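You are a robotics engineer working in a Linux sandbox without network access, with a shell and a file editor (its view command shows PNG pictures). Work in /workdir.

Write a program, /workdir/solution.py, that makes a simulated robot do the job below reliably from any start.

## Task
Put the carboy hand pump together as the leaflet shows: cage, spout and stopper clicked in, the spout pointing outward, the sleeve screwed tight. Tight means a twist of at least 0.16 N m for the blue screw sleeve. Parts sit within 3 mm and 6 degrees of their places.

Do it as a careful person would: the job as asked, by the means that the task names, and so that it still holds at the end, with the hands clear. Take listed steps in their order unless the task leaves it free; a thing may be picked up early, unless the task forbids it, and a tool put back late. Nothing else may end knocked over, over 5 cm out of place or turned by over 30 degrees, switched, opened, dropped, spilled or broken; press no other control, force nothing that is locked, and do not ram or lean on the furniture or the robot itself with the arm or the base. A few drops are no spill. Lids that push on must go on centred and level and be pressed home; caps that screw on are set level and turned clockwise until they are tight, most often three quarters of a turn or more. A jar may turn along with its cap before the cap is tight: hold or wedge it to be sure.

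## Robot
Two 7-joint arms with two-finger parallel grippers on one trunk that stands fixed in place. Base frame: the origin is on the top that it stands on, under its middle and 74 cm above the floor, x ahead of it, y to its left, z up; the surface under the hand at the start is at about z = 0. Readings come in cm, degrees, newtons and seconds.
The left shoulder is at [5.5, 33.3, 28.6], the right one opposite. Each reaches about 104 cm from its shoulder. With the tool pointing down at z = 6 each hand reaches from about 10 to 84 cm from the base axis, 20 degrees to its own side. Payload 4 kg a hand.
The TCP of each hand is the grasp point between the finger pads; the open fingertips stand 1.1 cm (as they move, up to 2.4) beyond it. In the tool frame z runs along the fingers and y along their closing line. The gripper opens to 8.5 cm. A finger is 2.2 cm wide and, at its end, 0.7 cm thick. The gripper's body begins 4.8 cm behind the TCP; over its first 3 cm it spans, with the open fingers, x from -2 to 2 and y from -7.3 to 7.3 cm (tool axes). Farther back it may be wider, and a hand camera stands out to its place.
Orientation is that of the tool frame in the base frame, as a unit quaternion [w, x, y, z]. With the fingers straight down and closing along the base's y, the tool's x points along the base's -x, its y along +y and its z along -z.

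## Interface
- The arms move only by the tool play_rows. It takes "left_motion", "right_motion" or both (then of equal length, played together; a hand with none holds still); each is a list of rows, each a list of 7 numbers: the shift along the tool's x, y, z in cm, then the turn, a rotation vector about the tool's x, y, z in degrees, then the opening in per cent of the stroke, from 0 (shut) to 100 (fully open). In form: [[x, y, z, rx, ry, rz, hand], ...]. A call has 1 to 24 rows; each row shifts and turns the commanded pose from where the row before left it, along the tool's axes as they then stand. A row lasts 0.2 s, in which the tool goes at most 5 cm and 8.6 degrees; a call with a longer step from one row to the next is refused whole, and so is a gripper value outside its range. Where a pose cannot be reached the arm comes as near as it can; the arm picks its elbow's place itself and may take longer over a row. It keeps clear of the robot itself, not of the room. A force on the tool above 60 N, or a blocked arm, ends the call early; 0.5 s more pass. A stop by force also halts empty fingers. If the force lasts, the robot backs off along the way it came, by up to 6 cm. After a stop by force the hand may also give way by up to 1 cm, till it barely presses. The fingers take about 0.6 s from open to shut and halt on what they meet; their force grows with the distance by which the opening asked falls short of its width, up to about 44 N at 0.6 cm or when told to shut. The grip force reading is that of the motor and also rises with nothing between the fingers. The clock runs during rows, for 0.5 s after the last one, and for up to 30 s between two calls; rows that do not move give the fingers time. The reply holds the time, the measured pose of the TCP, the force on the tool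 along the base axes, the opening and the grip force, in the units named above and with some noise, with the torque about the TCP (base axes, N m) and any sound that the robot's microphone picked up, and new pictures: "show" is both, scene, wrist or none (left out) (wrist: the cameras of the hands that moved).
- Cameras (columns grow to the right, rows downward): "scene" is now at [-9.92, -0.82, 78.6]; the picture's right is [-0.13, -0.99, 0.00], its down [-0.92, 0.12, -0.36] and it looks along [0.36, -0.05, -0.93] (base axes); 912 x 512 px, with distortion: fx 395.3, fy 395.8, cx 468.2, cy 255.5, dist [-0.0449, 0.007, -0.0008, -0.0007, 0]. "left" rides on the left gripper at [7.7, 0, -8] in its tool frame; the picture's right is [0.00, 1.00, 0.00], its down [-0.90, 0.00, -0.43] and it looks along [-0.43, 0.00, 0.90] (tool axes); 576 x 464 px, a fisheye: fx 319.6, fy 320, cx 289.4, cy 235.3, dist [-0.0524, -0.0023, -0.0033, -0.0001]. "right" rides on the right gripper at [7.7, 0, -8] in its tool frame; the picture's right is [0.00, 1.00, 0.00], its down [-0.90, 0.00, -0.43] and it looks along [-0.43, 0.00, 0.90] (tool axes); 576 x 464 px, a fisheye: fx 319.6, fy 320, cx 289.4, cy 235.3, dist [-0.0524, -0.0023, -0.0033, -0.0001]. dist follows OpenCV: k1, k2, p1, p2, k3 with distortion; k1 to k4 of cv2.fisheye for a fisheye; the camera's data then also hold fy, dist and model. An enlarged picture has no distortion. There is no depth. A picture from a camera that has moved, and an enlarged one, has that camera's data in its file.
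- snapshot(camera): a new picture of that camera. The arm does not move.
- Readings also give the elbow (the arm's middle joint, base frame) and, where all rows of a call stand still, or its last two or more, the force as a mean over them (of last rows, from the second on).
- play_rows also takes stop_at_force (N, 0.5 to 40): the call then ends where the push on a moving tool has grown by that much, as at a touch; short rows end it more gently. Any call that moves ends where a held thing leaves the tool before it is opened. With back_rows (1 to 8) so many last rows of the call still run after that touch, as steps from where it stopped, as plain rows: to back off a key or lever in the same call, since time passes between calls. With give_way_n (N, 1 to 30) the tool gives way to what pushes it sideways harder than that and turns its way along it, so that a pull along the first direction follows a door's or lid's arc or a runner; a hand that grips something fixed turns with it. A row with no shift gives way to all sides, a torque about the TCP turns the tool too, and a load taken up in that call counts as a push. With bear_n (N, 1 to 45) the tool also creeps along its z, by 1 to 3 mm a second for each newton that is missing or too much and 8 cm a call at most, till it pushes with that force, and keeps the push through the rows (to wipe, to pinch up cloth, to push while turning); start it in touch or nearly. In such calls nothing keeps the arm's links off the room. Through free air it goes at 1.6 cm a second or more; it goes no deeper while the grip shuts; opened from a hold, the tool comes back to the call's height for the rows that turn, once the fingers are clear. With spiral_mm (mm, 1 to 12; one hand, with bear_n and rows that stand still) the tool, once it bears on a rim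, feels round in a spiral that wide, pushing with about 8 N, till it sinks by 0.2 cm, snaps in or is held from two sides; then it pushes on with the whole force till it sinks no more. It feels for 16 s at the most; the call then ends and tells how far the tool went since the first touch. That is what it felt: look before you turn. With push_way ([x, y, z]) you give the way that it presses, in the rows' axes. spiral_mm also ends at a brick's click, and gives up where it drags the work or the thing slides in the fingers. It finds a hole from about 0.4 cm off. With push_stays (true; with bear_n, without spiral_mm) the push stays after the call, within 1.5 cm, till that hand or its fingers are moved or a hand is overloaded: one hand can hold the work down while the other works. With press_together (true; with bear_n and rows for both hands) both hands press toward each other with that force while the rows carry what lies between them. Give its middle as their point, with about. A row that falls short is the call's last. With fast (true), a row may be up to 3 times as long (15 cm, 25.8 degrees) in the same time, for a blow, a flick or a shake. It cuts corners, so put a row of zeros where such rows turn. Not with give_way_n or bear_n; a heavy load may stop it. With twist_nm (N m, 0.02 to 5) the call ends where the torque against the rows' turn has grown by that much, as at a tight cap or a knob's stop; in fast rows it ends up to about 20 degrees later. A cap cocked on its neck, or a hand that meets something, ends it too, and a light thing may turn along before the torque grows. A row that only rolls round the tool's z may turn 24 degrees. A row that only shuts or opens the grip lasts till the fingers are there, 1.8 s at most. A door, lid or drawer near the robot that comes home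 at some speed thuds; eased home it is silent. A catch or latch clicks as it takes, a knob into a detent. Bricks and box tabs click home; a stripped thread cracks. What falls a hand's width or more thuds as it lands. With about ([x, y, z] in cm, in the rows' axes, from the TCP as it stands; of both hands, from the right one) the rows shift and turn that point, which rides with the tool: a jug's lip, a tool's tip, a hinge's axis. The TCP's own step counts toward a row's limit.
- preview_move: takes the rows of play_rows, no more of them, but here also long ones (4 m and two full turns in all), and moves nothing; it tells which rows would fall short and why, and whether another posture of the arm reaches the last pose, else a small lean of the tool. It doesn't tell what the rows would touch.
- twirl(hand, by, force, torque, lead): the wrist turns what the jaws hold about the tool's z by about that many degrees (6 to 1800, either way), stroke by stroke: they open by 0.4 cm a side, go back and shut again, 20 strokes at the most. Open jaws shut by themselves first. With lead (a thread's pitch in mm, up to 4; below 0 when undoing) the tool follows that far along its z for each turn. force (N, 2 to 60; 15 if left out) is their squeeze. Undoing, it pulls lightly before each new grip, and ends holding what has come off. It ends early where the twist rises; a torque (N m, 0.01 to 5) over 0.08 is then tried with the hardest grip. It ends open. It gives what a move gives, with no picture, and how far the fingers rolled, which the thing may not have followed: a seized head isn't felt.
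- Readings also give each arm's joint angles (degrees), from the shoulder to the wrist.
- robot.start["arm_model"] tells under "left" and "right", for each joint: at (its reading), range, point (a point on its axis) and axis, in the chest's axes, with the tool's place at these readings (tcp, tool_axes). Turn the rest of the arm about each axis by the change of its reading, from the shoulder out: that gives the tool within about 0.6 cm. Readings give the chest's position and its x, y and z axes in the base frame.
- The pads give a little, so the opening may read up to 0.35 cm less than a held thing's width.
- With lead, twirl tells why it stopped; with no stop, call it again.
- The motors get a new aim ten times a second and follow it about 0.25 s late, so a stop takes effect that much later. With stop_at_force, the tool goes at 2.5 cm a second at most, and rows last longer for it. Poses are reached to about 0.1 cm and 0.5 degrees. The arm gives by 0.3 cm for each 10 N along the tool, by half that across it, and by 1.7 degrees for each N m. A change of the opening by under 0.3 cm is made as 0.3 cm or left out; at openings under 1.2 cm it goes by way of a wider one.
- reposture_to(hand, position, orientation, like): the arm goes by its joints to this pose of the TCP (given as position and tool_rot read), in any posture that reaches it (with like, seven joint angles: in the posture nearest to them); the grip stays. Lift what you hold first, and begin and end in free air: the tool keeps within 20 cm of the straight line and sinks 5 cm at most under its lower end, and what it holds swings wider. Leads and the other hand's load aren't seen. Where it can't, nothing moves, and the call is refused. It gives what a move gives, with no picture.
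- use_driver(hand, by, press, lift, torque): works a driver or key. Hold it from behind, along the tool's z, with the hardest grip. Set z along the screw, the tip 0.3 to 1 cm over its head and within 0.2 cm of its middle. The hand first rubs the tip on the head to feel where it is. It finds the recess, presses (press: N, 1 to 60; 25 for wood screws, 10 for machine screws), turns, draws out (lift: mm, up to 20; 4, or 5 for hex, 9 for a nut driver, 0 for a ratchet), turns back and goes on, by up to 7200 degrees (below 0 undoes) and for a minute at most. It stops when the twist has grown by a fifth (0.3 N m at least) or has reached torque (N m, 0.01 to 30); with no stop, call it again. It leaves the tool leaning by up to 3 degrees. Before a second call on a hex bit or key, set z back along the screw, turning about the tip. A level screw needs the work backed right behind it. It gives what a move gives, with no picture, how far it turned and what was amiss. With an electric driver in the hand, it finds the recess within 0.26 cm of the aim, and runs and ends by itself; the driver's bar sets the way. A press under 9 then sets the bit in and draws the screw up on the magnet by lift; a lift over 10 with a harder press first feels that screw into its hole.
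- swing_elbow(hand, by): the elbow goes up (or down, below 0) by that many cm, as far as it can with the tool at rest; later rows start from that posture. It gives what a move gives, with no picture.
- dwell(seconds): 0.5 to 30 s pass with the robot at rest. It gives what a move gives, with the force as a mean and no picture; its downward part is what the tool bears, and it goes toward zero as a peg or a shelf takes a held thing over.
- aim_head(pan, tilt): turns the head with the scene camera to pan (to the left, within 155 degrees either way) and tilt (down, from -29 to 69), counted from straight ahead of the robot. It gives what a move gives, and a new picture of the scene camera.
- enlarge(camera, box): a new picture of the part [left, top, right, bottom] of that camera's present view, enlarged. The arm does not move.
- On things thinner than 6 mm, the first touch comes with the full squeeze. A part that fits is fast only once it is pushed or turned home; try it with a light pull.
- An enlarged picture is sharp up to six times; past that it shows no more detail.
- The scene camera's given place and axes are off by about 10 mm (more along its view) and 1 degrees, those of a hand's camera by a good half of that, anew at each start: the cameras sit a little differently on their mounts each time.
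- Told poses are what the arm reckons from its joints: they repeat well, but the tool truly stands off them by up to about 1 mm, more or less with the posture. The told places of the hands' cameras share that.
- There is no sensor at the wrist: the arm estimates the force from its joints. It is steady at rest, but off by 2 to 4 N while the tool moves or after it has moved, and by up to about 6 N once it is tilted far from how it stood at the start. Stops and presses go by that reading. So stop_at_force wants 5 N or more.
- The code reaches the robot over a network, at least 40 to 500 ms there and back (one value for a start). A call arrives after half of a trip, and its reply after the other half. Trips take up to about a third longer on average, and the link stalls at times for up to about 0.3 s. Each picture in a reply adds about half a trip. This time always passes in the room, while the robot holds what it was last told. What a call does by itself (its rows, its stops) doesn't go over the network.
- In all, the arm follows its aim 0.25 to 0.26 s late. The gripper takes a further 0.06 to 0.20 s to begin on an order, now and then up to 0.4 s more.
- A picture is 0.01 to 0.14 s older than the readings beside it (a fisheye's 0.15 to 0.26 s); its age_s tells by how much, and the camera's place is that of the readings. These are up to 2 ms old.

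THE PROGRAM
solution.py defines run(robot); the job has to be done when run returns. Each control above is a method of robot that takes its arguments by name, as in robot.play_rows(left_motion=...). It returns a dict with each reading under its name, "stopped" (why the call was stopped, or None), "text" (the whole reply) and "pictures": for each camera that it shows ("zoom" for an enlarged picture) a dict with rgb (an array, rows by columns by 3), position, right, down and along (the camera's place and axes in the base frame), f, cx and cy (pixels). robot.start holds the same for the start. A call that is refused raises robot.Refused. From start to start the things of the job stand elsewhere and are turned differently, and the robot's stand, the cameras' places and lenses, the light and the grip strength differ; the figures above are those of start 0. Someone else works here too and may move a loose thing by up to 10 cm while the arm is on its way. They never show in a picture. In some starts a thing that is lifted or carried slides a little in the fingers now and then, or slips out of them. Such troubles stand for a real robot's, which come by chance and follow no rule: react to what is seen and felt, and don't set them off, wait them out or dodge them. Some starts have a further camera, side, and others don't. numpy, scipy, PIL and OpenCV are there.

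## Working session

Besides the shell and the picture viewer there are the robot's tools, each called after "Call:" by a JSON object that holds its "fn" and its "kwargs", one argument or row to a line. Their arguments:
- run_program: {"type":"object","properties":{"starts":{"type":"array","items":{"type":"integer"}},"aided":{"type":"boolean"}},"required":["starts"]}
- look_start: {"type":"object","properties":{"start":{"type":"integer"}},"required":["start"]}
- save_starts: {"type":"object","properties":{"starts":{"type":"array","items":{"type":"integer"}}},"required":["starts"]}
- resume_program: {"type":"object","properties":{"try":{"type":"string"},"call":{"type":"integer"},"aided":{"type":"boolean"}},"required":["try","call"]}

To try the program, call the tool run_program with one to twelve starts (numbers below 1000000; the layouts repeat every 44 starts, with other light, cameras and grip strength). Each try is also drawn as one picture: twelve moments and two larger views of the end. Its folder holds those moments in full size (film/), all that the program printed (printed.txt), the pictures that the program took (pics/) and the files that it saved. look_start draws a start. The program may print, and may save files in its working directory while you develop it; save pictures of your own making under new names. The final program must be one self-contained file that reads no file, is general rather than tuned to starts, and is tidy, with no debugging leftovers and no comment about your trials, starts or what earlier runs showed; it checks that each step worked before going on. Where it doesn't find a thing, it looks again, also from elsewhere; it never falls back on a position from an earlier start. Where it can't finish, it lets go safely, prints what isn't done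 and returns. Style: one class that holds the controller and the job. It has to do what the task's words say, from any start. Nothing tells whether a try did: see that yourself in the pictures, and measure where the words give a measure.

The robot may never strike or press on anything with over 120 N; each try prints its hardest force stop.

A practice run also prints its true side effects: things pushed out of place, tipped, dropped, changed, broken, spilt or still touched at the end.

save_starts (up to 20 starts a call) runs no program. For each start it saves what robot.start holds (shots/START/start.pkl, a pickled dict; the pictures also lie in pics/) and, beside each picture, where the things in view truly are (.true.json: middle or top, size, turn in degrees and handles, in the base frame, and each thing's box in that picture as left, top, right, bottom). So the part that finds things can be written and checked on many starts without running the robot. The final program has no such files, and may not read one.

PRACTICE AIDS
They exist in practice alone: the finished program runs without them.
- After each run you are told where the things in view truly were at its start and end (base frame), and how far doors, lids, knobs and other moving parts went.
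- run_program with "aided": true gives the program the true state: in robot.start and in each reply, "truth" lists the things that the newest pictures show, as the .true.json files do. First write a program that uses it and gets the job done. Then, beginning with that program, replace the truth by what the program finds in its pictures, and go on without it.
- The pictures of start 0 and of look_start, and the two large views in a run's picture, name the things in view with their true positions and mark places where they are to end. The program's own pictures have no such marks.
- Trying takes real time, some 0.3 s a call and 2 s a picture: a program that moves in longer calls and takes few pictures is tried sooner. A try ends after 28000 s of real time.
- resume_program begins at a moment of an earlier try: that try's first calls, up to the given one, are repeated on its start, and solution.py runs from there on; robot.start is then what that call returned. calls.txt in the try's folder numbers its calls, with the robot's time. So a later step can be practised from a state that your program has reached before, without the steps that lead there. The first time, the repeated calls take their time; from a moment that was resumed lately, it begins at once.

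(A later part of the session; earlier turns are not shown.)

Call:
{"fn": "run_program", "kwargs": {
  "starts": [0,1,2,3,4,5,7,10,11,14,18,27],
  "aided": true
}}

```text
start 0: the program ran to its end; ended at 1447 s after 659 calls; force stops 0; side effects: none; picture: runs/030_start0/film.png
truly, at the start (base frame, cm): hand pump body middle [19.0, 7.8, 3.7], turned -25.0 degrees; red mushroom valve middle [29.6, 32.5, 1.4], turned -9.0 degrees; pale blue bellows middle [17.7, 27.6, 2.7], turned 82.0 degrees; white push top middle [16.1, -15.3, 2.3], turned 162.0 degrees; white valve cage middle [24.2, 21.7, 1.7], turned -35.0 degrees; blue screw sleeve middle [26.5, -15.3, 3.1], turned -169.0 degrees; white spout middle [25.4, -23.4, 4.6], turned -2.0 degrees; red vent stopper middle [31.9, -25.2, 1.2], turned 130.0 degrees; hand pump leaflet middle [49.1, 3.1, 13.3], turned -89.0 degrees; spout parts tray middle [24.3, -18.5, 2.5], turned -92.0 degrees; valve parts tray middle [25.2, 28.2, 0.7], turned -89.0 degrees
truly, at the end (base frame, cm): hand pump body middle [18.0, 9.1, 3.7], turned -33.0 degrees; white push top middle [17.7, 9.3, 11.7], turned 55.0 degrees; blue screw sleeve middle [17.7, 9.3, 8.7], turned -7.0 degrees; white spout middle [24.9, 4.7, 8.5], turned -32.0 degrees; red vent stopper middle [30.0, -16.0, 1.2], turned 90.0 degrees; valve parts tray middle [25.2, 28.2, 0.7], turned -89.0 degrees; spout parts tray middle [24.3, -18.5, 2.5], turned -92.0 degrees
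[348] sleeve: the body has moved
[515] stopper: no free way for the left arm
[551] stopper: no free way for the left arm
[591] stopper: no free way for the left arm
[619] stopper: no free way for the left arm
[643] stopper: no free way for the left arm
[659] Not done: stopper.

start 1: the program ran to its end; ended at 1026 s after 524 calls; force stops 0; side effects: none; picture: runs/030_start1/film.png
truly, at the start (base frame, cm): hand pump body middle [29.2, -6.9, 3.7], turned -37.0 degrees; red mushroom valve middle [27.8, 19.8, 1.4], turned 105.0 degrees; pale blue bellows middle [21.3, 10.9, 2.7], turned 36.0 degrees; white push top middle [22.2, -26.6, 2.3], turned 89.0 degrees; white valve cage middle [30.4, 10.0, 1.7], turned 71.0 degrees; blue screw sleeve middle [38.0, -25.4, 3.1], turned 179.0 degrees; white spout middle [31.0, -35.7, 4.6], turned -2.0 degrees; red vent stopper middle [30.2, -25.5, 1.2], turned -106.0 degrees; hand pump leaflet middle [54.5, -7.7, 13.3], turned -92.0 degrees; spout parts tray middle [29.9, -30.9, 2.5], turned -92.0 degrees; carboy pump middle [93.0, 26.0, 26.7], slid to -0.0 (shut 0.0, open 3.0)
truly, at the end (base frame, cm): hand pump body middle [29.1, -5.6, 3.7], turned 77.0 degrees; red mushroom valve middle [29.0, -5.9, 7.1], turned 32.0 degrees; pale blue bellows middle [29.0, -5.9, 8.3], turned 38.0 degrees; white push top middle [29.0, -5.9, 11.7], turned 178.0 degrees; white valve cage middle [29.0, -5.9, 7.3], turned 162.0 degrees; blue screw sleeve middle [29.0, -5.9, 8.7], turned -14.0 degrees; white spout middle [31.0, 2.4, 8.5], turned 76.0 degrees; red vent stopper middle [27.9, -10.7, 5.8], turned -45.0 degrees; spout parts tray middle [29.9, -30.9, 2.5], turned -91.0 degrees; valve parts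 tray middle [22.6, 13.7, 0.7], turned -84.0 degrees
truly, parts that move: carboy pump slides from 0 (shut) to 30 (open) mm: -0 at the start, -0 to -0 on the way, -0 at the end
[524] The pump is put together.

start 2: the program ran to its end; ended at 1080 s after 498 calls; force stops 0; side effects: none; picture: runs/030_start2/film.png
truly, at the start (base frame, cm): hand pump body middle [29.5, -3.5, 3.7], turned 151.0 degrees; red mushroom valve middle [31.3, 14.3, 1.4], turned -67.0 degrees; pale blue bellows middle [31.6, 22.6, 2.7], turned 124.0 degrees; white push top middle [21.9, -26.0, 2.3], turned -78.0 degrees; white valve cage middle [21.6, 18.8, 1.7], turned -68.0 degrees; blue screw sleeve middle [32.9, -26.5, 3.1], turned -74.0 degrees; white spout middle [31.2, -33.1, 4.6], turned 12.0 degrees; red vent stopper middle [22.1, -34.9, 1.6], turned -78.0 degrees; hand pump leaflet middle [54.3, -8.1, 13.3], turned -88.0 degrees; valve parts tray middle [27.8, 17.7, 0.7], turned -88.0 degrees; spout parts tray middle [29.0, -28.6, 2.5], turned -78.0 degrees
truly, at the end (base frame, cm): hand pump body middle [30.4, -3.0, 3.7], turned 85.0 degrees; red mushroom valve middle [30.3, -3.4, 7.1], turned -128.0 degrees; pale blue bellows middle [30.3, -3.4, 8.3], turned 150.0 degrees; white push top middle [30.3, -3.4, 11.7], turned -175.0 degrees; white valve cage middle [30.3, -3.4, 7.3], turned 62.0 degrees; blue screw sleeve middle [30.3, -3.4, 8.7], turned 176.0 degrees; white spout middle [31.2, 5.1, 8.5], turned 84.0 degrees; red vent stopper middle [29.9, -8.3, 5.8], turned -143.0 degrees; spout parts tray middle [29.0, -28.6, 2.5], turned -78.0 degrees; valve parts tray middle [27.8, 17.7, 0.7], turned -88.0 degrees
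[498] The pump is put together.

start 3: the program ran to its end; ended at 1174 s after 499 calls; force stops 0; side effects: none; picture: runs/030_start3/film.png
truly, at the start (base frame, cm): hand pump body middle [28.1, -8.0, 3.7], turned 171.0 degrees; red mushroom valve middle [27.0, 13.9, 1.4], turned 164.0 degrees; pale blue bellows middle [35.5, 20.6, 2.7], turned -123.0 degrees; white push top middle [25.5, -26.2, 2.3], turned -109.0 degrees; white valve cage middle [21.2, 9.7, 1.7], turned -149.0 degrees; blue screw sleeve middle [35.3, -24.4, 3.1], turned -82.0 degrees; white spout middle [31.2, -33.6, 4.6], turned 8.0 degrees; red vent stopper middle [23.6, -31.8, 1.2], turned 76.0 degrees; hand pump leaflet middle [54.7, -8.5, 13.3], turned -93.0 degrees; valve parts tray middle [30.0, 16.0, 0.7], turned -90.0 degrees; spout parts tray middle [29.3, -29.0, 2.5], turned -82.0 degrees
truly, at the end (base frame, cm): hand pump body middle [28.1, -7.2, 3.7], turned 79.0 degrees; red mushroom valve middle [28.1, -7.6, 7.1], turned -161.0 degrees; pale blue bellows middle [28.1, -7.5, 8.3], turned -100.0 degrees; white push top middle [28.0, -7.5, 11.7], turned 165.0 degrees; white valve cage middle [28.1, -7.5, 7.3], turned 160.0 degrees; blue screw sleeve middle [28.1, -7.5, 8.7], turned -14.0 degrees; white spout middle [29.7, 0.9, 8.5], turned 79.0 degrees; red vent stopper middle [27.1, -12.4, 5.8], turned -81.0 degrees; spout parts tray middle [29.3, -29.0, 2.5], turned -82.0 degrees; valve parts tray middle [30.0, 16.0, 0.7], turned -90.0 degrees
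[499] The pump is put together.

start 4: the program ran to its end; ended at 1031 s after 546 calls; force stops 0; side effects: none; picture: runs/030_start4/film.png
truly, at the start (base frame, cm): hand pump body middle [24.5, -6.9, 3.7], turned -159.0 degrees; red mushroom valve middle [30.0, 20.3, 1.4], turned 172.0 degrees; pale blue bellows middle [30.2, 9.2, 2.7], turned -91.0 degrees; white push top middle [28.2, -25.5, 2.3], turned 159.0 degrees; white valve cage middle [23.0, 12.1, 1.7], turned 19.0 degrees; blue screw sleeve middle [36.5, -26.6, 3.1], turned -90.0 degrees; white spout middle [31.2, -35.2, 4.6], turned 0.0 degrees; red vent stopper middle [24.3, -33.9, 1.2], turned 57.0 degrees; hand pump leaflet middle [54.8, -6.2, 13.3], turned -94.0 degrees; valve parts tray middle [28.2, 14.8, 0.7], turned -78.0 degrees; spout parts tray middle [30.0, -30.4, 2.5], turned -90.0 degrees
truly, at the end (base frame, cm): hand pump body middle [24.4, -6.0, 3.7], turned 78.0 degrees; red mushroom valve middle [24.3, -6.4, 7.1], turned 112.0 degrees; pale blue bellows middle [24.3, -6.4, 8.3], turned -89.0 degrees; white push top middle [24.3, -6.4, 11.7], turned 8.0 degrees; white valve cage middle [24.3, -6.4, 7.3], turned 157.0 degrees; blue screw sleeve middle [24.3, -6.4, 8.7], turned 93.0 degrees; white spout middle [26.1, 2.0, 8.5], turned 78.0 degrees; red vent stopper middle [23.3, -11.2, 5.8], turned -69.0 degrees; spout parts tray middle [30.0, -30.4, 2.5], turned -90.0 degrees; valve parts tray middle [28.2, 14.8, 0.7], turned -78.0 degrees
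[546] The pump is put together.

start 5: the program ran to its end; ended at 1239 s after 617 calls; force stops 0; side effects: none; picture: runs/030_start5/film.png
truly, at the start (base frame, cm): hand pump body middle [24.0, -16.7, 3.7], turned 13.0 degrees; red mushroom valve middle [23.4, 11.9, 1.4], turned 20.0 degrees; pale blue bellows middle [29.0, 5.9, 2.7], turned -13.0 degrees; white push top middle [22.2, -33.5, 2.3], turned -84.0 degrees; white valve cage middle [24.5, 17.6, 1.7], turned -161.0 degrees; blue screw sleeve middle [35.2, -32.3, 3.1], turned -84.0 degrees; white spout middle [30.9, -41.4, 4.6], turned 6.0 degrees; red vent stopper middle [28.1, -35.1, 1.2], turned -25.0 degrees; hand pump leaflet middle [54.5, -2.4, 13.3], turned -92.0 degrees; spout parts tray middle [29.1, -36.7, 2.5], turned -84.0 degrees
truly, at the end (base frame, cm): hand pump body middle [25.1, -16.2, 3.7], turned -2.0 degrees; red mushroom valve middle [24.7, -16.2, 7.1], turned 5.0 degrees; pale blue bellows middle [24.8, -16.1, 8.3], turned 138.0 degrees; white push top middle [24.8, -16.1, 11.7], turned -101.0 degrees; white valve cage middle [24.7, -16.1, 7.3], turned -73.0 degrees; blue screw sleeve middle [24.7, -16.1, 8.7], turned -56.0 degrees; white spout middle [33.3, -16.5, 8.5], turned -3.0 degrees; red vent stopper middle [19.8, -16.0, 5.8], turned -158.0 degrees; spout parts tray middle [29.1, -36.7, 2.5], turned -84.0 degrees; valve parts tray middle [22.9, 11.3, 0.7], turned -83.0 degrees
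truly, parts that move: brown mailer left inner wall turns from 90 (shut) to 0 (open) degrees: 0 at the start, 0 to 0 on the way, 0 at the end
[104] valve: the right hand did not get through
[187] bellows: the bellows has moved
[617] The pump is put together.

start 7: the program ran to its end; ended at 1141 s after 605 calls; force stops 0; side effects: none; picture: runs/030_start7/film.png
truly, at the start (base frame, cm): hand pump body middle [46.4, -4.2, 3.7], turned -56.0 degrees; red mushroom valve middle [26.7, -8.3, 1.4], turned 160.0 degrees; pale blue bellows middle [29.0, -2.3, 2.7], turned -5.0 degrees; white push top middle [66.2, -2.7, 2.3], turned -91.0 degrees; white valve cage middle [21.9, 8.1, 1.7], turned -37.0 degrees; blue screw sleeve middle [64.3, 7.6, 3.1], turned 144.0 degrees; white spout middle [73.8, -0.8, 4.6], turned 83.0 degrees; red vent stopper middle [71.4, -7.1, 1.2], turned -77.0 degrees; hand pump leaflet middle [44.9, 23.6, 13.3], turned 0.0 degrees; valve parts tray middle [27.0, -0.6, 0.7], turned -4.0 degrees; spout parts tray middle [68.9, -1.5, 2.5], turned -6.0 degrees
truly, at the end (base frame, cm): hand pump body middle [46.3, -6.9, 3.7], turned -36.0 degrees; red mushroom valve middle [46.0, -6.7, 7.1], turned -84.0 degrees; pale blue bellows middle [46.0, -6.7, 8.3], turned 36.0 degrees; white push top middle [46.0, -6.7, 11.7], turned -164.0 degrees; white valve cage middle [46.0, -6.7, 7.3], turned -149.0 degrees; blue screw sleeve middle [46.0, -6.7, 8.7], turned 62.0 degrees; white spout middle [52.9, -11.8, 8.5], turned -36.0 degrees; red vent stopper middle [42.1, -3.8, 5.8], turned 161.0 degrees; hand pump leaflet middle [44.9, 23.6, 13.3], turned 0.0 degrees
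truly, parts that move: carboy pump slides from 0 (shut) to 30 (open) mm: -0 at the start, -0 to -0 on the way, -0 at the end
[361] sleeve: the body has moved
[605] The pump is put together.

start 10: the program ran to its end; ended at 987 s after 517 calls; force stops 0; side effects: none; picture: runs/030_start10/film.png
truly, at the start (base frame, cm): hand pump body middle [28.3, -8.2, 3.7], turned 143.0 degrees; red mushroom valve middle [27.5, 22.0, 1.4], turned -28.0 degrees; pale blue bellows middle [26.9, 13.0, 2.7], turned 21.0 degrees; white push top middle [23.1, -31.0, 2.3], turned -87.0 degrees; white valve cage middle [34.7, 18.0, 1.7], turned -111.0 degrees; blue screw sleeve middle [32.9, -26.9, 3.1], turned -73.0 degrees; white spout middle [30.4, -36.7, 4.6], turned 17.0 degrees; red vent stopper middle [28.4, -29.7, 1.2], turned -144.0 degrees; spout parts tray middle [27.8, -32.4, 2.5], turned -73.0 degrees; hand pump leaflet middle [54.9, -3.5, 13.3], turned -93.0 degrees; valve parts tray middle [27.3, 15.8, 0.7], turned -94.0 degrees
truly, at the end (base frame, cm): hand pump body middle [29.0, -8.0, 3.7], turned 74.0 degrees; red mushroom valve middle [28.9, -8.4, 7.1], turned 2.0 degrees; pale blue bellows middle [28.9, -8.4, 8.3], turned -76.0 degrees; white push top middle [28.8, -8.4, 11.7], turned 157.0 degrees; white valve cage middle [28.9, -8.4, 7.3], turned 102.0 degrees; blue screw sleeve middle [28.9, -8.4, 8.7], turned -89.0 degrees; white spout middle [31.3, -0.2, 8.5], turned 73.0 degrees; red vent stopper middle [27.6, -13.1, 5.8], turned -65.0 degrees; spout parts tray middle [27.8, -32.4, 2.5], turned -73.0 degrees; valve parts tray middle [27.3, 15.8, 0.7], turned -94.0 degrees
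[517] The pump is put together.

start 11: the program ran to its end; ended at 2069 s after 836 calls; force stops 0; side effects: none; picture: runs/030_start11/film.png
truly, at the start (base frame, cm): hand pump body middle [29.8, 2.2, 3.7], turned 148.0 degrees; red mushroom valve middle [28.9, 31.0, 1.4], turned 156.0 degrees; pale blue bellows middle [29.3, 25.4, 2.7], turned 27.0 degrees; white push top middle [21.9, -15.1, 2.3], turned 165.0 degrees; white valve cage middle [21.8, 32.9, 1.7], turned 1.0 degrees; blue screw sleeve middle [34.6, -20.0, 3.1], turned -170.0 degrees; white spout middle [31.6, -26.3, 4.6], turned 2.0 degrees; red vent stopper middle [21.8, -23.9, 1.2], turned -79.0 degrees; hand pump leaflet middle [54.2, -0.4, 13.3], turned -90.0 degrees; spout parts tray middle [30.2, -21.6, 2.5], turned -88.0 degrees; valve parts tray middle [28.4, 28.1, 0.7], turned -84.0 degrees; carboy pump middle [93.0, 36.0, 26.7], slid to -0.0 (shut 0.0, open 3.0)
truly, at the end (base frame, cm): hand pump body middle [30.3, 2.5, 3.7], turned -79.0 degrees; pale blue bellows middle [30.3, 2.9, 8.3], turned 157.0 degrees; white push top middle [30.2, 2.9, 11.7], turned -139.0 degrees; white valve cage middle [30.2, 2.9, 7.3], turned 112.0 degrees; blue screw sleeve middle [30.2, 2.9, 8.7], turned 51.0 degrees; white spout middle [31.9, -5.5, 8.5], turned -78.0 degrees; red vent stopper middle [29.3, 7.7, 5.8], turned 94.0 degrees; valve parts tray middle [28.4, 28.1, 0.7], turned -84.0 degrees; spout parts tray middle [30.2, -21.6, 2.5], turned -88.0 degrees
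truly, parts that move: carboy pump slides from 0 (shut) to 30 (open) mm: -0 at the start, -0 to -0 on the way, -0 at the end
[451] stopper: the right arm was stopped: stopped (right hand): the held thing left the tool; the commanded pose is now the measured one
[576] stopper: the stopper cannot be taken up
[605] stopper: the stopper has moved
[624] stopper: the left arm was stopped: stopped (left hand): the held thing left the tool; the commanded pose is now the measured one
[836] The pump is put together.

start 14: the program ran to its end; ended at 1011 s after 500 calls; force stops 0; side effects: none; picture: runs/030_start14/film.png
truly, at the start (base frame, cm): hand pump body middle [24.6, -9.3, 3.7], turned 149.0 degrees; red mushroom valve middle [28.9, 22.8, 1.4], turned -21.0 degrees; pale blue bellows middle [29.2, 12.0, 2.7], turned 139.0 degrees; white push top middle [22.6, -25.9, 2.3], turned -90.0 degrees; white valve cage middle [36.2, 19.7, 1.7], turned -167.0 degrees; blue screw sleeve middle [33.2, -24.3, 3.1], turned -25.0 degrees; white spout middle [30.4, -34.7, 4.6], turned 0.0 degrees; red vent stopper middle [21.2, -34.7, 1.6], turned -90.0 degrees; hand pump leaflet middle [53.9, -4.9, 13.3], turned -91.0 degrees; spout parts tray middle [29.1, -29.9, 2.5], turned -90.0 degrees; valve parts tray middle [30.1, 16.6, 0.7], turned -92.0 degrees
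truly, at the end (base frame, cm): hand pump body middle [24.8, -9.4, 3.7], turned -54.0 degrees; red mushroom valve middle [24.5, -9.1, 7.1], turned -105.0 degrees; pale blue bellows middle [24.5, -9.1, 8.3], turned 79.0 degrees; white push top middle [24.5, -9.1, 11.7], turned 64.0 degrees; white valve cage middle [24.5, -9.1, 7.3], turned -56.0 degrees; blue screw sleeve middle [24.5, -9.1, 8.7], turned -19.0 degrees; white spout middle [29.5, -16.1, 8.5], turned -55.0 degrees; red vent stopper middle [21.7, -5.1, 5.8], turned -27.0 degrees; spout parts tray middle [29.1, -29.9, 2.5], turned -90.0 degrees; valve parts tray middle [30.1, 16.6, 0.7], turned -92.0 degrees
[500] The pump is put together.

start 18: the program ran to its end; ended at 1058 s after 549 calls; force stops 0; side effects: none; picture: runs/030_start18/film.png
truly, at the start (base frame, cm): hand pump body middle [26.8, 3.8, 3.7], turned -116.0 degrees; red mushroom valve middle [32.4, 29.7, 1.4], turned -25.0 degrees; pale blue bellows middle [32.9, 21.0, 2.7], turned -142.0 degrees; white push top middle [21.7, -18.4, 2.3], turned 89.0 degrees; white valve cage middle [24.1, 16.4, 1.7], turned 5.0 degrees; blue screw sleeve middle [33.0, -15.4, 3.1], turned 144.0 degrees; white spout middle [31.2, -25.0, 4.6], turned 3.0 degrees; red vent stopper middle [22.9, -23.6, 1.2], turned 69.0 degrees; hand pump leaflet middle [54.7, 0.8, 13.3], turned -88.0 degrees; valve parts tray middle [28.8, 24.7, 0.7], turned -77.0 degrees; spout parts tray middle [29.8, -20.3, 2.5], turned -87.0 degrees
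truly, at the end (base frame, cm): hand pump body middle [26.8, 4.2, 3.7], turned -75.0 degrees; red mushroom valve middle [26.7, 4.5, 7.1], turned -41.0 degrees; pale blue bellows middle [26.7, 4.6, 8.3], turned -142.0 degrees; white push top middle [26.6, 4.5, 11.7], turned -3.0 degrees; white valve cage middle [26.7, 4.5, 7.3], turned 34.0 degrees; blue screw sleeve middle [26.7, 4.5, 8.7], turned -6.0 degrees; white spout middle [29.0, -3.7, 8.5], turned -73.0 degrees; red vent stopper middle [25.4, 9.3, 5.8], turned 48.0 degrees; valve parts tray middle [28.8, 24.7, 0.7], turned -77.0 degrees; spout parts tray middle [29.8, -20.3, 2.5], turned -87.0 degrees
[549] The pump is put together.

start 27: the program ran to its end; ended at 1088 s after 513 calls; force stops 0; side effects: none; picture: runs/030_start27/film.png
truly, at the start (base frame, cm): hand pump body middle [25.0, 1.2, 3.7], turned -23.0 degrees; red mushroom valve middle [23.9, 29.3, 1.4], turned -41.0 degrees; pale blue bellows middle [27.0, 22.7, 2.7], turned -88.0 degrees; white push top middle [24.2, -14.3, 2.3], turned -51.0 degrees; white valve cage middle [29.0, 29.4, 1.7], turned 8.0 degrees; blue screw sleeve middle [33.3, -13.9, 3.1], turned 64.0 degrees; white spout middle [30.2, -24.1, 4.6], turned 7.0 degrees; red vent stopper middle [22.7, -26.1, 1.2], turned 67.0 degrees; hand pump leaflet middle [53.4, 4.3, 13.3], turned -91.0 degrees; spout parts tray middle [28.4, -19.5, 2.5], turned -83.0 degrees; valve parts tray middle [26.0, 25.7, 0.7], turned -100.0 degrees
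truly, at the end (base frame, cm): hand pump body middle [25.2, 1.1, 3.7], turned -151.0 degrees; red mushroom valve middle [25.5, 1.3, 7.1], turned -159.0 degrees; pale blue bellows middle [25.5, 1.3, 8.3], turned 152.0 degrees; white push top middle [25.6, 1.3, 11.7], turned 146.0 degrees; white valve cage middle [25.5, 1.3, 7.3], turned -144.0 degrees; blue screw sleeve middle [25.5, 1.3, 8.7], turned 78.0 degrees; white spout middle [18.0, -2.9, 8.5], turned -151.0 degrees; red vent stopper middle [29.8, 3.7, 5.8], turned -13.0 degrees; valve parts tray middle [26.0, 25.7, 0.7], turned -100.0 degrees; spout parts tray middle [28.4, -19.5, 2.5], turned -83.0 degrees
[513] The pump is put together.
```

```bash
cd /workdir; cat lg; W=190 ./lg 030_start0 470 560
```

```text
#!/bin/bash
# lg RUN from to [grep-v pattern]
awk -F'[][]' -v a=$2 -v b=$3 '$2>=a && $2<=b' /workdir/runs/$1/log.txt | sed 's/array//g; s/np.float64//g; s/  */ /g; s/\[ /[/g; s/ \]/]/g' | grep -v -E "${4:-route|held#}" | cut -c1-${W:-150}
[473] see#113 r stopper 1 [30.87 -25.03 1.2] yaw 4 lean 90 q 0.90 share 0.93 sc 5.3 err [-0.03 0.01 -0.] tilt 90/90
[484] glide right off [-0.1 0.09 -0.08] F [-0.7 -0.2 0.7] w 1.19
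[485] glide right off [-0. -0.04 0.12] F [-0.9 -0.4 4.4] w 1.19
[488] see#116 r stopper 1 [25.2 -18.51 1.22] yaw 23 lean 90 q 0.89 share 0.86 sc 5.5 err [0.11 0.01 0.02] tilt 90/90
[488] see#116 r stopper 26 [25.2 -18.51 1.22] yaw 23 lean 90 q 0.89 share 0.84 sc 5.5 err [0.11 0.01 0.02] tilt 90/90
[488] unseen#116 stopper
[488] PUT [25.13 -18.5 1.2] 90
[488] PLAN stopper 24 ('left', 'cost 7.1 pitch 60', ([-1.83, 0. , 2.93]), ([-0., 0., 90.]), 5) 13.1s
[495] see#117 l body 1 [17.7 9.44 0.12] yaw -123 lean 0 q 0.73 share 0.83 sc 69.7 err [0.08 -0.01 0.12 -0.64]
[501] glide left off [0.01 -0.02 -0.03] F [1. 0.3 -0.7] w 5.97
[504] see#118 l body 1 [17.74 9.38 0.01] yaw -33 lean 0 q 0.71 share 0.88 sc 62.6 err [0.09 0.05 0.01 0.2]
[504] see#118 l body 24 [17.74 9.38 0.01] yaw -33 lean 0 q 0.72 share 0.71 sc 62.7 err [0.09 0.05 0.01 0.2]
[504] MOVED [0.04 -0.14 -0.1 -0.04 -0.44 -0.07]
[504] PLAN stopper 24 ('left', 'cost 5.6 pitch 60', ([-1.83, 0. , 2.93]), None, 5) 0.6s
[504] PICK stopper left open 2.9 pitch 60 lean 30
[510] see#119 l stopper 1 [25.2 -18.46 1.23] yaw 26 lean 90 q 0.86 share 0.85 sc 5.9 err [0.1 0.07 0.03] tilt 90/90
[515] PRINT stopper: no free way for the left arm
[515] SETBACK
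[522] STEP stopper
[529] leaflet (([39.5, 2.5]), 0) trays [(([25. , 28.5]), 0), (([24.5, -18.5]), 178)] [([49.1, 3.1], -89.0), ([24.3, -18.5], -92.0), ([25.2, 28.2], -89.0)]
[530] see#123 r stopper 26 [25.39 -18.5 1.19] yaw 23 lean 90 q 0.82 share 0.72 sc 5.0 err [0.1 0.02 -0.] tilt 90/90
[531] see#124 l stopper 26 [69.61 -61.58 1.45] yaw -58 lean 120 q 0.56 share 0.23 sc 2.6 err [42.63 -43.09 -0.24] tilt 120/90
[538] see#125 r stopper 1 [25.37 -18.52 1.09] yaw 21 lean 90 q 0.94 share 0.84 sc 6.6 err [0.08 0. -0.11] tilt 90/90
[538] see#125 r stopper 26 [25.37 -18.52 1.1] yaw -157 lean 90 q 0.93 share 0.82 sc 6.6 err [0.08 0. -0.1] tilt 90/90
[538] see#125 r stopper 1 [26.74 -17.99 0.12] yaw -169 lean 6 q 0.78 share 0.72 sc 3.8 err [0.55 0.22 -0.09] tilt 6/90
[538] PLAN stopper 20 ('left', 'cost 6.1 pitch 60', ([-2.03, 0. , 2.58]), None, 5) 0.4s
[538] PICK stopper left open 2.9 pitch 60 lean 30
[546] see#126 l stopper 1 [25.42 -18.5 1.15] yaw 24 lean 90 q 0.88 share 0.92 sc 5.9 err [0.12 0.03 -0.05] tilt 90/90
[551] PRINT stopper: no free way for the left arm
[551] SETBACK
[556] glide left off [-0.04 0.01 0.07] F [0.3 -0.7 1.4] w 1.57
[557] glide left off [0.02 -0.03 0.09] F [-0.4 1.1 3.7] w 1.57
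[560] see#129 l stopper 1 [27.07 -15.85 1.23] yaw -1 lean 90 q 0.87 share 0.88 sc 5.5 err [0.07 0.04 0.03] tilt 90/90
[560] see#129 l stopper 26 [27.07 -15.85 1.23] yaw -1 lean 90 q 0.87 share 0.88 sc 5.5 err [0.07 0.04 0.03] tilt 90/90
[560] see#129 l stopper 1 [28.33 -15.87 0.44] yaw -0 lean 0 q 0.54 share 0.57 sc 1.9 err [0.33 0.03 0.24] tilt 0/90
[560] PUT [27. -16. 1.2] 90
```

```bash
cd /workdir; sed -n 1,330p src/e_class.py
```

```text
class Setback(Exception):
    """A step did not work out as it should."""


TROUBLES = Setback, ArithmeticError, LookupError, ValueError, cv2.error


class PumpFitter:
    """The controller of both arms, and the job."""

    def __init__(self, robot):
        self.robot, self.state = robot, robot.start
        self.arms = {hand: unfold_arm(self.state['arm_model'][hand], self.state['chest position']) for hand in OTHER}
        self.opening = {hand: STROKE for hand in OTHER}
        self.mount = {hand: np.zeros(6) for hand in OTHER}
        self.held = {hand: None for hand in OTHER}
        self.rest = {hand: self.best_posture(hand, shift(28, self.side(hand) * 33, 36) @ tool(self.side(hand) * 130))
                     for hand in OTHER}
        self.lens, self.gains, self.calibrated = {}, {}, set()
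        self.poses, self.fitted, self.clicked = {}, {}, {}
        self.leaflet, self.trays, self.stand, self.top = None, [], None, None
        self.snaps, self.setbacks, self.holder = 0, 0, None

    # Readings and single calls

    def call(self, control, **arguments):
        try:
            reply = getattr(self.robot, control)(**arguments)
        except self.robot.Refused as refusal:
            raise Setback(f'{control} was refused: {refusal}') from refusal
        if 'left_position' in reply:
            self.state = reply
        self.snaps += sum('snap' in line for line in reply['text'].split('\n') if line.startswith('heard'))
        return reply

    @staticmethod
    def side(hand):
        return 1 if hand == 'left' else -1

    def tcp(self, hand):
        w, x, y, z = self.state[f'{hand}_tool_rot']
        pose = shift(*self.state[f'{hand}_position'])
        pose[:3, :3] = Rotation.from_quat([x, y, z, w]).as_matrix()
        return pose

    def joints(self, hand):
        return np.array(self.state[f'{hand}_joint angles'])

    def width(self, hand):
        return self.state[f'{hand}_gripper_width']

    def force(self, hand):
        return np.array(self.state[f'{hand}_ft_force'])

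    def play(self, hand, steps, **options):
        """Plays rows with the present opening; tells why they were stopped, if they were."""
        rows = [[*map(float, step), 100 * self.opening[hand] / STROKE] for step in steps]
        for first in range(0, len(rows), 24):
            stopped = self.call('play_rows', **{f'{hand}_motion': rows[first:first + 24]}, **options)['stopped']
            if stopped:
                return stopped
        return None

    def set_jaws(self, hand, opening):
        self.opening[hand] = float(min(opening, STROKE))
        self.play(hand, np.zeros((2, 6)))

    def glide(self, hand, target, step=2., **options):
        """Takes the tool straight to the target."""
        way = inverse(self.tcp(hand)) @ target
        turn = Rotation.from_matrix(way[:3, :3]).as_rotvec(degrees=True)
        count = int(max(norm(way[:3, 3]) / step, norm(turn) / 6)) + 1
        return self.play(hand, [np.r_[way[:3, 3] @ spin(*turn * row / count)[:3, :3], turn] / count
                                for row in range(count)], **options)

    def ease(self, hand, target):
        """Glides to a target that should be reached without touching anything."""
        if self.glide(hand, target, .6, stop_at_force=10) or norm(difference(self.tcp(hand), target)[:3]) > .5:
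            raise Setback(f'the {hand} hand did not get through')

    def feel_down(self, hand, target, beyond):
        """Lowers the tool gently to the target and on by that much at most; tells whether it touched."""
        height = self.tcp(hand)[2, 3] - target[2, 3]
        if height > 2 and self.glide(hand, raised(target, 1.2), max(.2, height / 24), stop_at_force=6):
            return True
        return bool(self.glide(hand, raised(target, -beyond), .15, stop_at_force=6))

    def rise(self, hand, height):
        self.glide(hand, raised(self.tcp(hand), height))

    def bear_down(self, hand, force, steps=np.zeros((5, 6)), **options):
        return self.play(hand, steps, bear_n=force, push_way=(-self.tcp(hand)[2, :3]).tolist(), **options)

    # What stands in the way

    def floor(self, pose):
        """Height of the surface under a pose."""
        return TRAY_FLOOR * any((abs(carry(inverse(tray), pose[:3, 3])[:2]) < TRAY).all() for tray in self.trays)

    def pump(self):
        """The body and the parts fitted so far, in the body's frame."""
        return SHAPES['body'] + [solid for name, seat in self.fitted.items() for solid in placed(seat, SHAPES[name])]

    def fixtures(self):
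        """The stands of the spout and the stopper."""
        return [] if self.stand is None else placed(self.stand, SPOUT_STAND)

    def solids(self, name):
        return self.pump() if name == 'body' else SHAPES[name]

    def pose_of(self, name):
        return self.poses[name] if name in self.poses else self.poses['body'] @ self.fitted[name]

    def surface(self, name, pose=None):
        """Points all over a part; for the body, over the pump as far as it is built."""
        extra = [carry(seat, SKINS[each]) for each, seat in self.fitted.items() if name == 'body']
        return carry(self.pose_of(name) if pose is None else pose, np.vstack([SKINS[name], *extra]))

    def apart(self, name, other, pose=None):
        """The gap between two parts as seen from above, the other one where it is or in this pose."""
        return cdist(self.surface(name)[:, :2], self.surface(other, pose)[:, :2]).min()

    def obstacles(self, without=(), **moved):
        """Everything but the arms, as spheres."""
        found = [limb(np.zeros(3), np.array([0, 0, 80]), 5)]
        found += [limb(arm.shoulder * [1, 1, 0], arm.shoulder, 5.5) for arm in self.arms.values()]
        found += [spheres(self.surface(name, pose), .03)
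                  for name, pose in {**self.poses, **moved}.items() if name not in without]
        found += [spheres(carry(tray, frame_points(TRAY[0] - .2, TRAY[1] - .2, 1.0)), .35) for tray in self.trays]
        if self.leaflet is not None:
            board = grid(0, np.arange(-20, 21, 2), np.arange(0, 27, 1.6))
            found.append(spheres(carry(self.leaflet, board + board[:, 2:] * [LEAFLET_SLOPE, 0, 0] + [.5, 0, 0]), 1.8))
        if self.stand is not None:
            found.append(spheres(skin(self.fixtures(), .35), .05))
        return np.vstack(found)

    def arm_at(self, hand, joints, width=STROKE, pose=None):
        """A whole arm in this posture, as spheres; pose is the exact place of its tool."""
        tcp, elbow = forward(self.arms[hand], joints)
        tcp = tcp if pose is None else pose
        return np.r_[arm_spheres(self.arms[hand], tcp, elbow) + [0, 0, 0, 1], gripper_spheres(tcp, width)]

    def arm_now(self, hand):
        return self.arm_at(hand, self.joints(hand), self.width(hand))

    def room(self, hand, tcp, elbow, width, obstacles):
        """The narrowest gaps that the gripper and the links of this arm leave to the obstacles."""
        floor = 28 if self.top is None else self.floor(tcp) - .1
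        links = sphere_gap(arm_spheres(self.arms[hand], tcp, elbow), obstacles[obstacles[:, 2] > 12])
        return np.array([gripper_gap(tcp, width, obstacles, floor), links - .5])

    # Moving through free air

    def best_posture(self, hand, pose):
        joints, strain = postures(self.arms[hand], [pose])
        return joints[0, strain[0].argmin()]

    def posture_near(self, hand, pose, like):
        """The posture for this pose that is nearest to the given one; None if it is out of reach."""
        joints, strain = postures(self.arms[hand], [pose])
        change = np.where(np.isfinite(strain[0]), norm(joints[0] - like, axis=1), np.inf)
        return joints[0, change.argmin()] if np.isfinite(change.min()) else None

    def stance(self, hand, poses, widths, obstacles, hover, along=False, roll=0, least=.1, like=None):
        """The best of these tool poses that the hand can go into from hover above; None if none will do.

        With along, it goes in along the tool's z instead; with roll, the wrist must be able to turn on by that much.
        With like, a posture with the wrist bent the same way as in that one is preferred.
        """
        def back(pose, distance):
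            return pose @ shift(z=-distance) if along else raised(pose, distance)

        arm, best = self.arms[hand], None
        indices = [index for index, pose in enumerate(poses) if downward(pose)]
        if not indices:
            return None
        joints, strain = postures(arm, [poses[index] for index in indices])
        above, strain_above = postures(arm, [back(poses[index], hover) for index in indices])
        costs = strain + strain_above / 2 + ramp(abs(above - joints).max(2), 20, 45) * 3
        costs += 4 * abs(np.array(poses)[indices, 2, 1:2])
        if like is not None:
            costs += joints[..., 5] * like[5] < 0
        costs[(abs(above - joints).max(2) > 45) | (abs(joints[..., 6] + roll * arm.signs[6]) > 166)] = np.inf
        for row in np.argsort(costs.min(1)):
            column, pose = costs[row].argmin(), poses[indices[row]]
            if costs[row, column] >= (best.cost if best else np.inf):
                break
            elbow, gap = forward(arm, joints[row, column])[1], np.inf
            others = [back(pose, hover / share) for share in (4, 2, 1)]
            others += [pose @ spin(z=angle) for angle in np.linspace(roll, 0, int(abs(roll) / 25 + .99), False)]
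            for tcp, width in [(pose, width) for width in widths] + [(other, widths[0]) for other in others]:
                gap = min(gap, *self.room(hand, tcp, elbow, width, obstacles))
                if gap < least:
                    break
            cost = costs[row, column] + 1.5 * ramp(gap, least + .5, least)
            if gap >= least and (best is None or cost < best.cost):
                best = Record(cost=cost, index=indices[row], pose=pose, joints=joints[row, column],
                              hover=back(pose, hover), above=above[row, column])
        return best

    def handiest(self, poses, width, without=(), hover=1, **needs):
        """The hand that gets into one of these tool poses most easily, and its stance; None if neither does."""
        obstacles, options = self.obstacles(without), []
        for hand in OTHER:
            stance = self.stance(hand, poses, [width], np.r_[obstacles, self.parked(OTHER[hand])], hover, **needs)
            if stance:
                options.append((stance.cost + norm(self.tcp(hand)[:3, 3] - stance.pose[:3, 3]) / 40, hand, stance))
        return min(options)[1:] if options else None

    def gauge(self, hand):
        """A function that tells how much room the gripper, the links and the load would have in a posture."""
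        obstacles = np.r_[self.obstacles(), self.arm_now(OTHER[hand])]
        load = self.held[hand] and carry(self.held[hand].pose, skin(SHAPES[self.held[hand].name], 1))

        def gap(joints):
            tcp, elbow = forward(self.arms[hand], joints)
            gaps = self.room(hand, tcp, elbow, self.width(hand), obstacles)
            if load is None:
                return np.r_[gaps, 3]
            carried = spheres(carry(tcp, load), .2)
            near = norm(obstacles[:, :3] - carried[0, :3], axis=1) < 18
            return np.r_[gaps, min(sphere_gap(carried, obstacles[near]), carried[:, 2].min() - TRAY_FLOOR)]

        return gap

    def route(self, hand, goal):
        """Postures by way of which the arm gets to the goal posture in free air; None if there are none."""
        arm, start, gap = self.arms[hand], self.joints(hand), self.gauge(hand)
        ends = [forward(arm, joints)[0] for joints in (start, goal)]
        tight = [gap(joints) - [.2, .6, .2] for joints in (start, goal)]

        def roomy(joints):
            away = [ramp(norm(forward(arm, joints)[0][:3, 3] - end[:3, 3]), 5, 13) for end in ends]
            return (gap(joints) > np.minimum((tight + np.outer(away, [1.3, 0, 1.3])).min(0), [1.3, .8, 1.3])).all()

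        def free(first, second):
            count = int(joint_distance(first, second) / 2.5) + 2
            shares = 1 - np.random.default_rng(0).permutation(count) / count
            return all(roomy(first + share * (second - first)) for share in shares)

        options = [[]]
        for height in (4, 8, 14, 22, 30):
            level = min(end[2, 3] for end in ends) + height
            options.append([self.posture_near(hand, raised(end, level - end[2, 3]), like)
                            for end, like in zip(ends, (start, goal)) if level > end[2, 3] + 1])
        options += [[*vias[:1], self.rest[hand], *vias[1:]] for vias in options[1:4]]
        for vias in options:
            path = [start, *(via for via in vias if via is not None), goal]
            if all(free(*leg) for leg in zip(path, path[1:])):
                return path
        return explore(arm, start, goal, free)

    def travel(self, hand, goal, pose=None):
        """Takes the arm to the goal posture in short hops; pose is the exact place of the tool there."""
        arm, path = self.arms[hand], self.route(hand, goal)
        if path is None:
            raise Setback(f'no free way for the {hand} arm')
        hops = []
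        for first, second in zip(path, path[1:]):
            distance = norm(difference(forward(arm, first)[0], forward(arm, second)[0])[:3])
            count = int(max(distance / 16, (abs(second - first) / [30, 30, 40, 30, 50, 40, 70]).max())) + 1
            hops += list(np.linspace(first, second, count + 1)[1:])
        for joints in hops[:-1]:
            self.hop(hand, joints)
        self.hop(hand, goal, pose)

    def hop(self, hand, joints, pose=None, splits=2):
        """Takes the arm to a posture near by; if that is refused, in smaller parts."""
        pose = forward(self.arms[hand], joints)[0] if pose is None else pose
        x, y, z, w = Rotation.from_matrix(pose[:3, :3]).as_quat().tolist()
        try:
            reply = self.call('reposture_to', hand=hand, position=pose[:3, 3].tolist(), orientation=[w, x, y, z],
                              like=joints.tolist())
        except Setback:
            if not splits:
                raise
            self.hop(hand, (self.joints(hand) + joints) / 2, None, splits - 1)
            self.hop(hand, joints, pose, splits - 1)
        else:
            if reply['stopped']:
                raise Setback(f'the {hand} arm was stopped: {reply["stopped"]}')

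    def park(self, hand):
        """Takes the arm to its rest; if the other arm bars the way, that one goes first."""
        if abs(self.joints(hand) - self.rest[hand]).max() < 12:
            return
        try:
            self.travel(hand, self.rest[hand])
        except Setback:
            for each in OTHER[hand], hand:
                self.travel(each, self.rest[each])

    def parked(self, hand):
        return self.arm_at(hand, self.rest[hand])

    # Seeing

    def view(self, hand, picture):
        told = shift(*picture['position'])
        told[:3, :3] = Rotation.from_matrix(np.transpose([picture[k] for k in ('right', 'down', 'along')])).as_matrix()
        if hand not in self.gains:
            self.gains[hand] = white_balance(picture['rgb'])
        grippers = [(self.tcp(each), self.width(each)) for each in OTHER
                    if norm(self.tcp(each)[:3, 3] - self.tcp(hand)[:3, 3]) < 22]
        return Record(rgb=np.float32(picture['rgb'] * self.gains[hand]), hand=hand, tcp=self.tcp(hand),
                      width=self.width(hand), told=told, eye=told @ nudge(np.eye(4), self.mount[hand]),
                      focal=np.array([picture['f'], picture.get('fy', picture['f'])]),
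                      centre=np.array([picture['cx'], picture['cy']]), dist=picture.get('dist'), grippers=grippers)

    def snapshot(self, hand):
        view = self.lens[hand] = self.view(hand, self.call('snapshot', camera=hand)['pictures'][hand])
        lit = cv2.erode(np.uint8(cv2.blur(view.rgb.max(2), (5, 5)) > 14), np.ones((7, 7), np.uint8))
        view.valid = np.float32(lit * ~finger_mask(view))
        view.maps = colour_maps(view)
        return view

    def zoom(self, hand, points, margin):
        """An enlarged view of these points, with a margin round them."""
        lens = self.lens[hand]
        eye = self.tcp(hand) @ inverse(lens.tcp) @ lens.told @ nudge(np.eye(4), self.mount[hand])
        size = np.array(lens.rgb.shape[1::-1])
        pixels = np.clip(project(lens, points, eye), 0, size)
        half = np.ptp(pixels, axis=0).max() / 2 + margin * lens.focal[0] / norm(points.mean(0) - eye[:3, 3])
        half = int(np.clip(half, 48, size.min() / 2 - 30))
        middle = np.int32(np.clip((pixels.min(0) + pixels.max(0)) / 2, half, size - half))
        reply = self.call('enlarge', camera=hand, box=[*(middle - half).tolist(), *(middle + half).tolist()])
        return self.view(hand, reply['pictures']['zoom'])

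    def screens(self, name, eye, place):
        """The solids of whatever may hide a part at this place from eye."""
```

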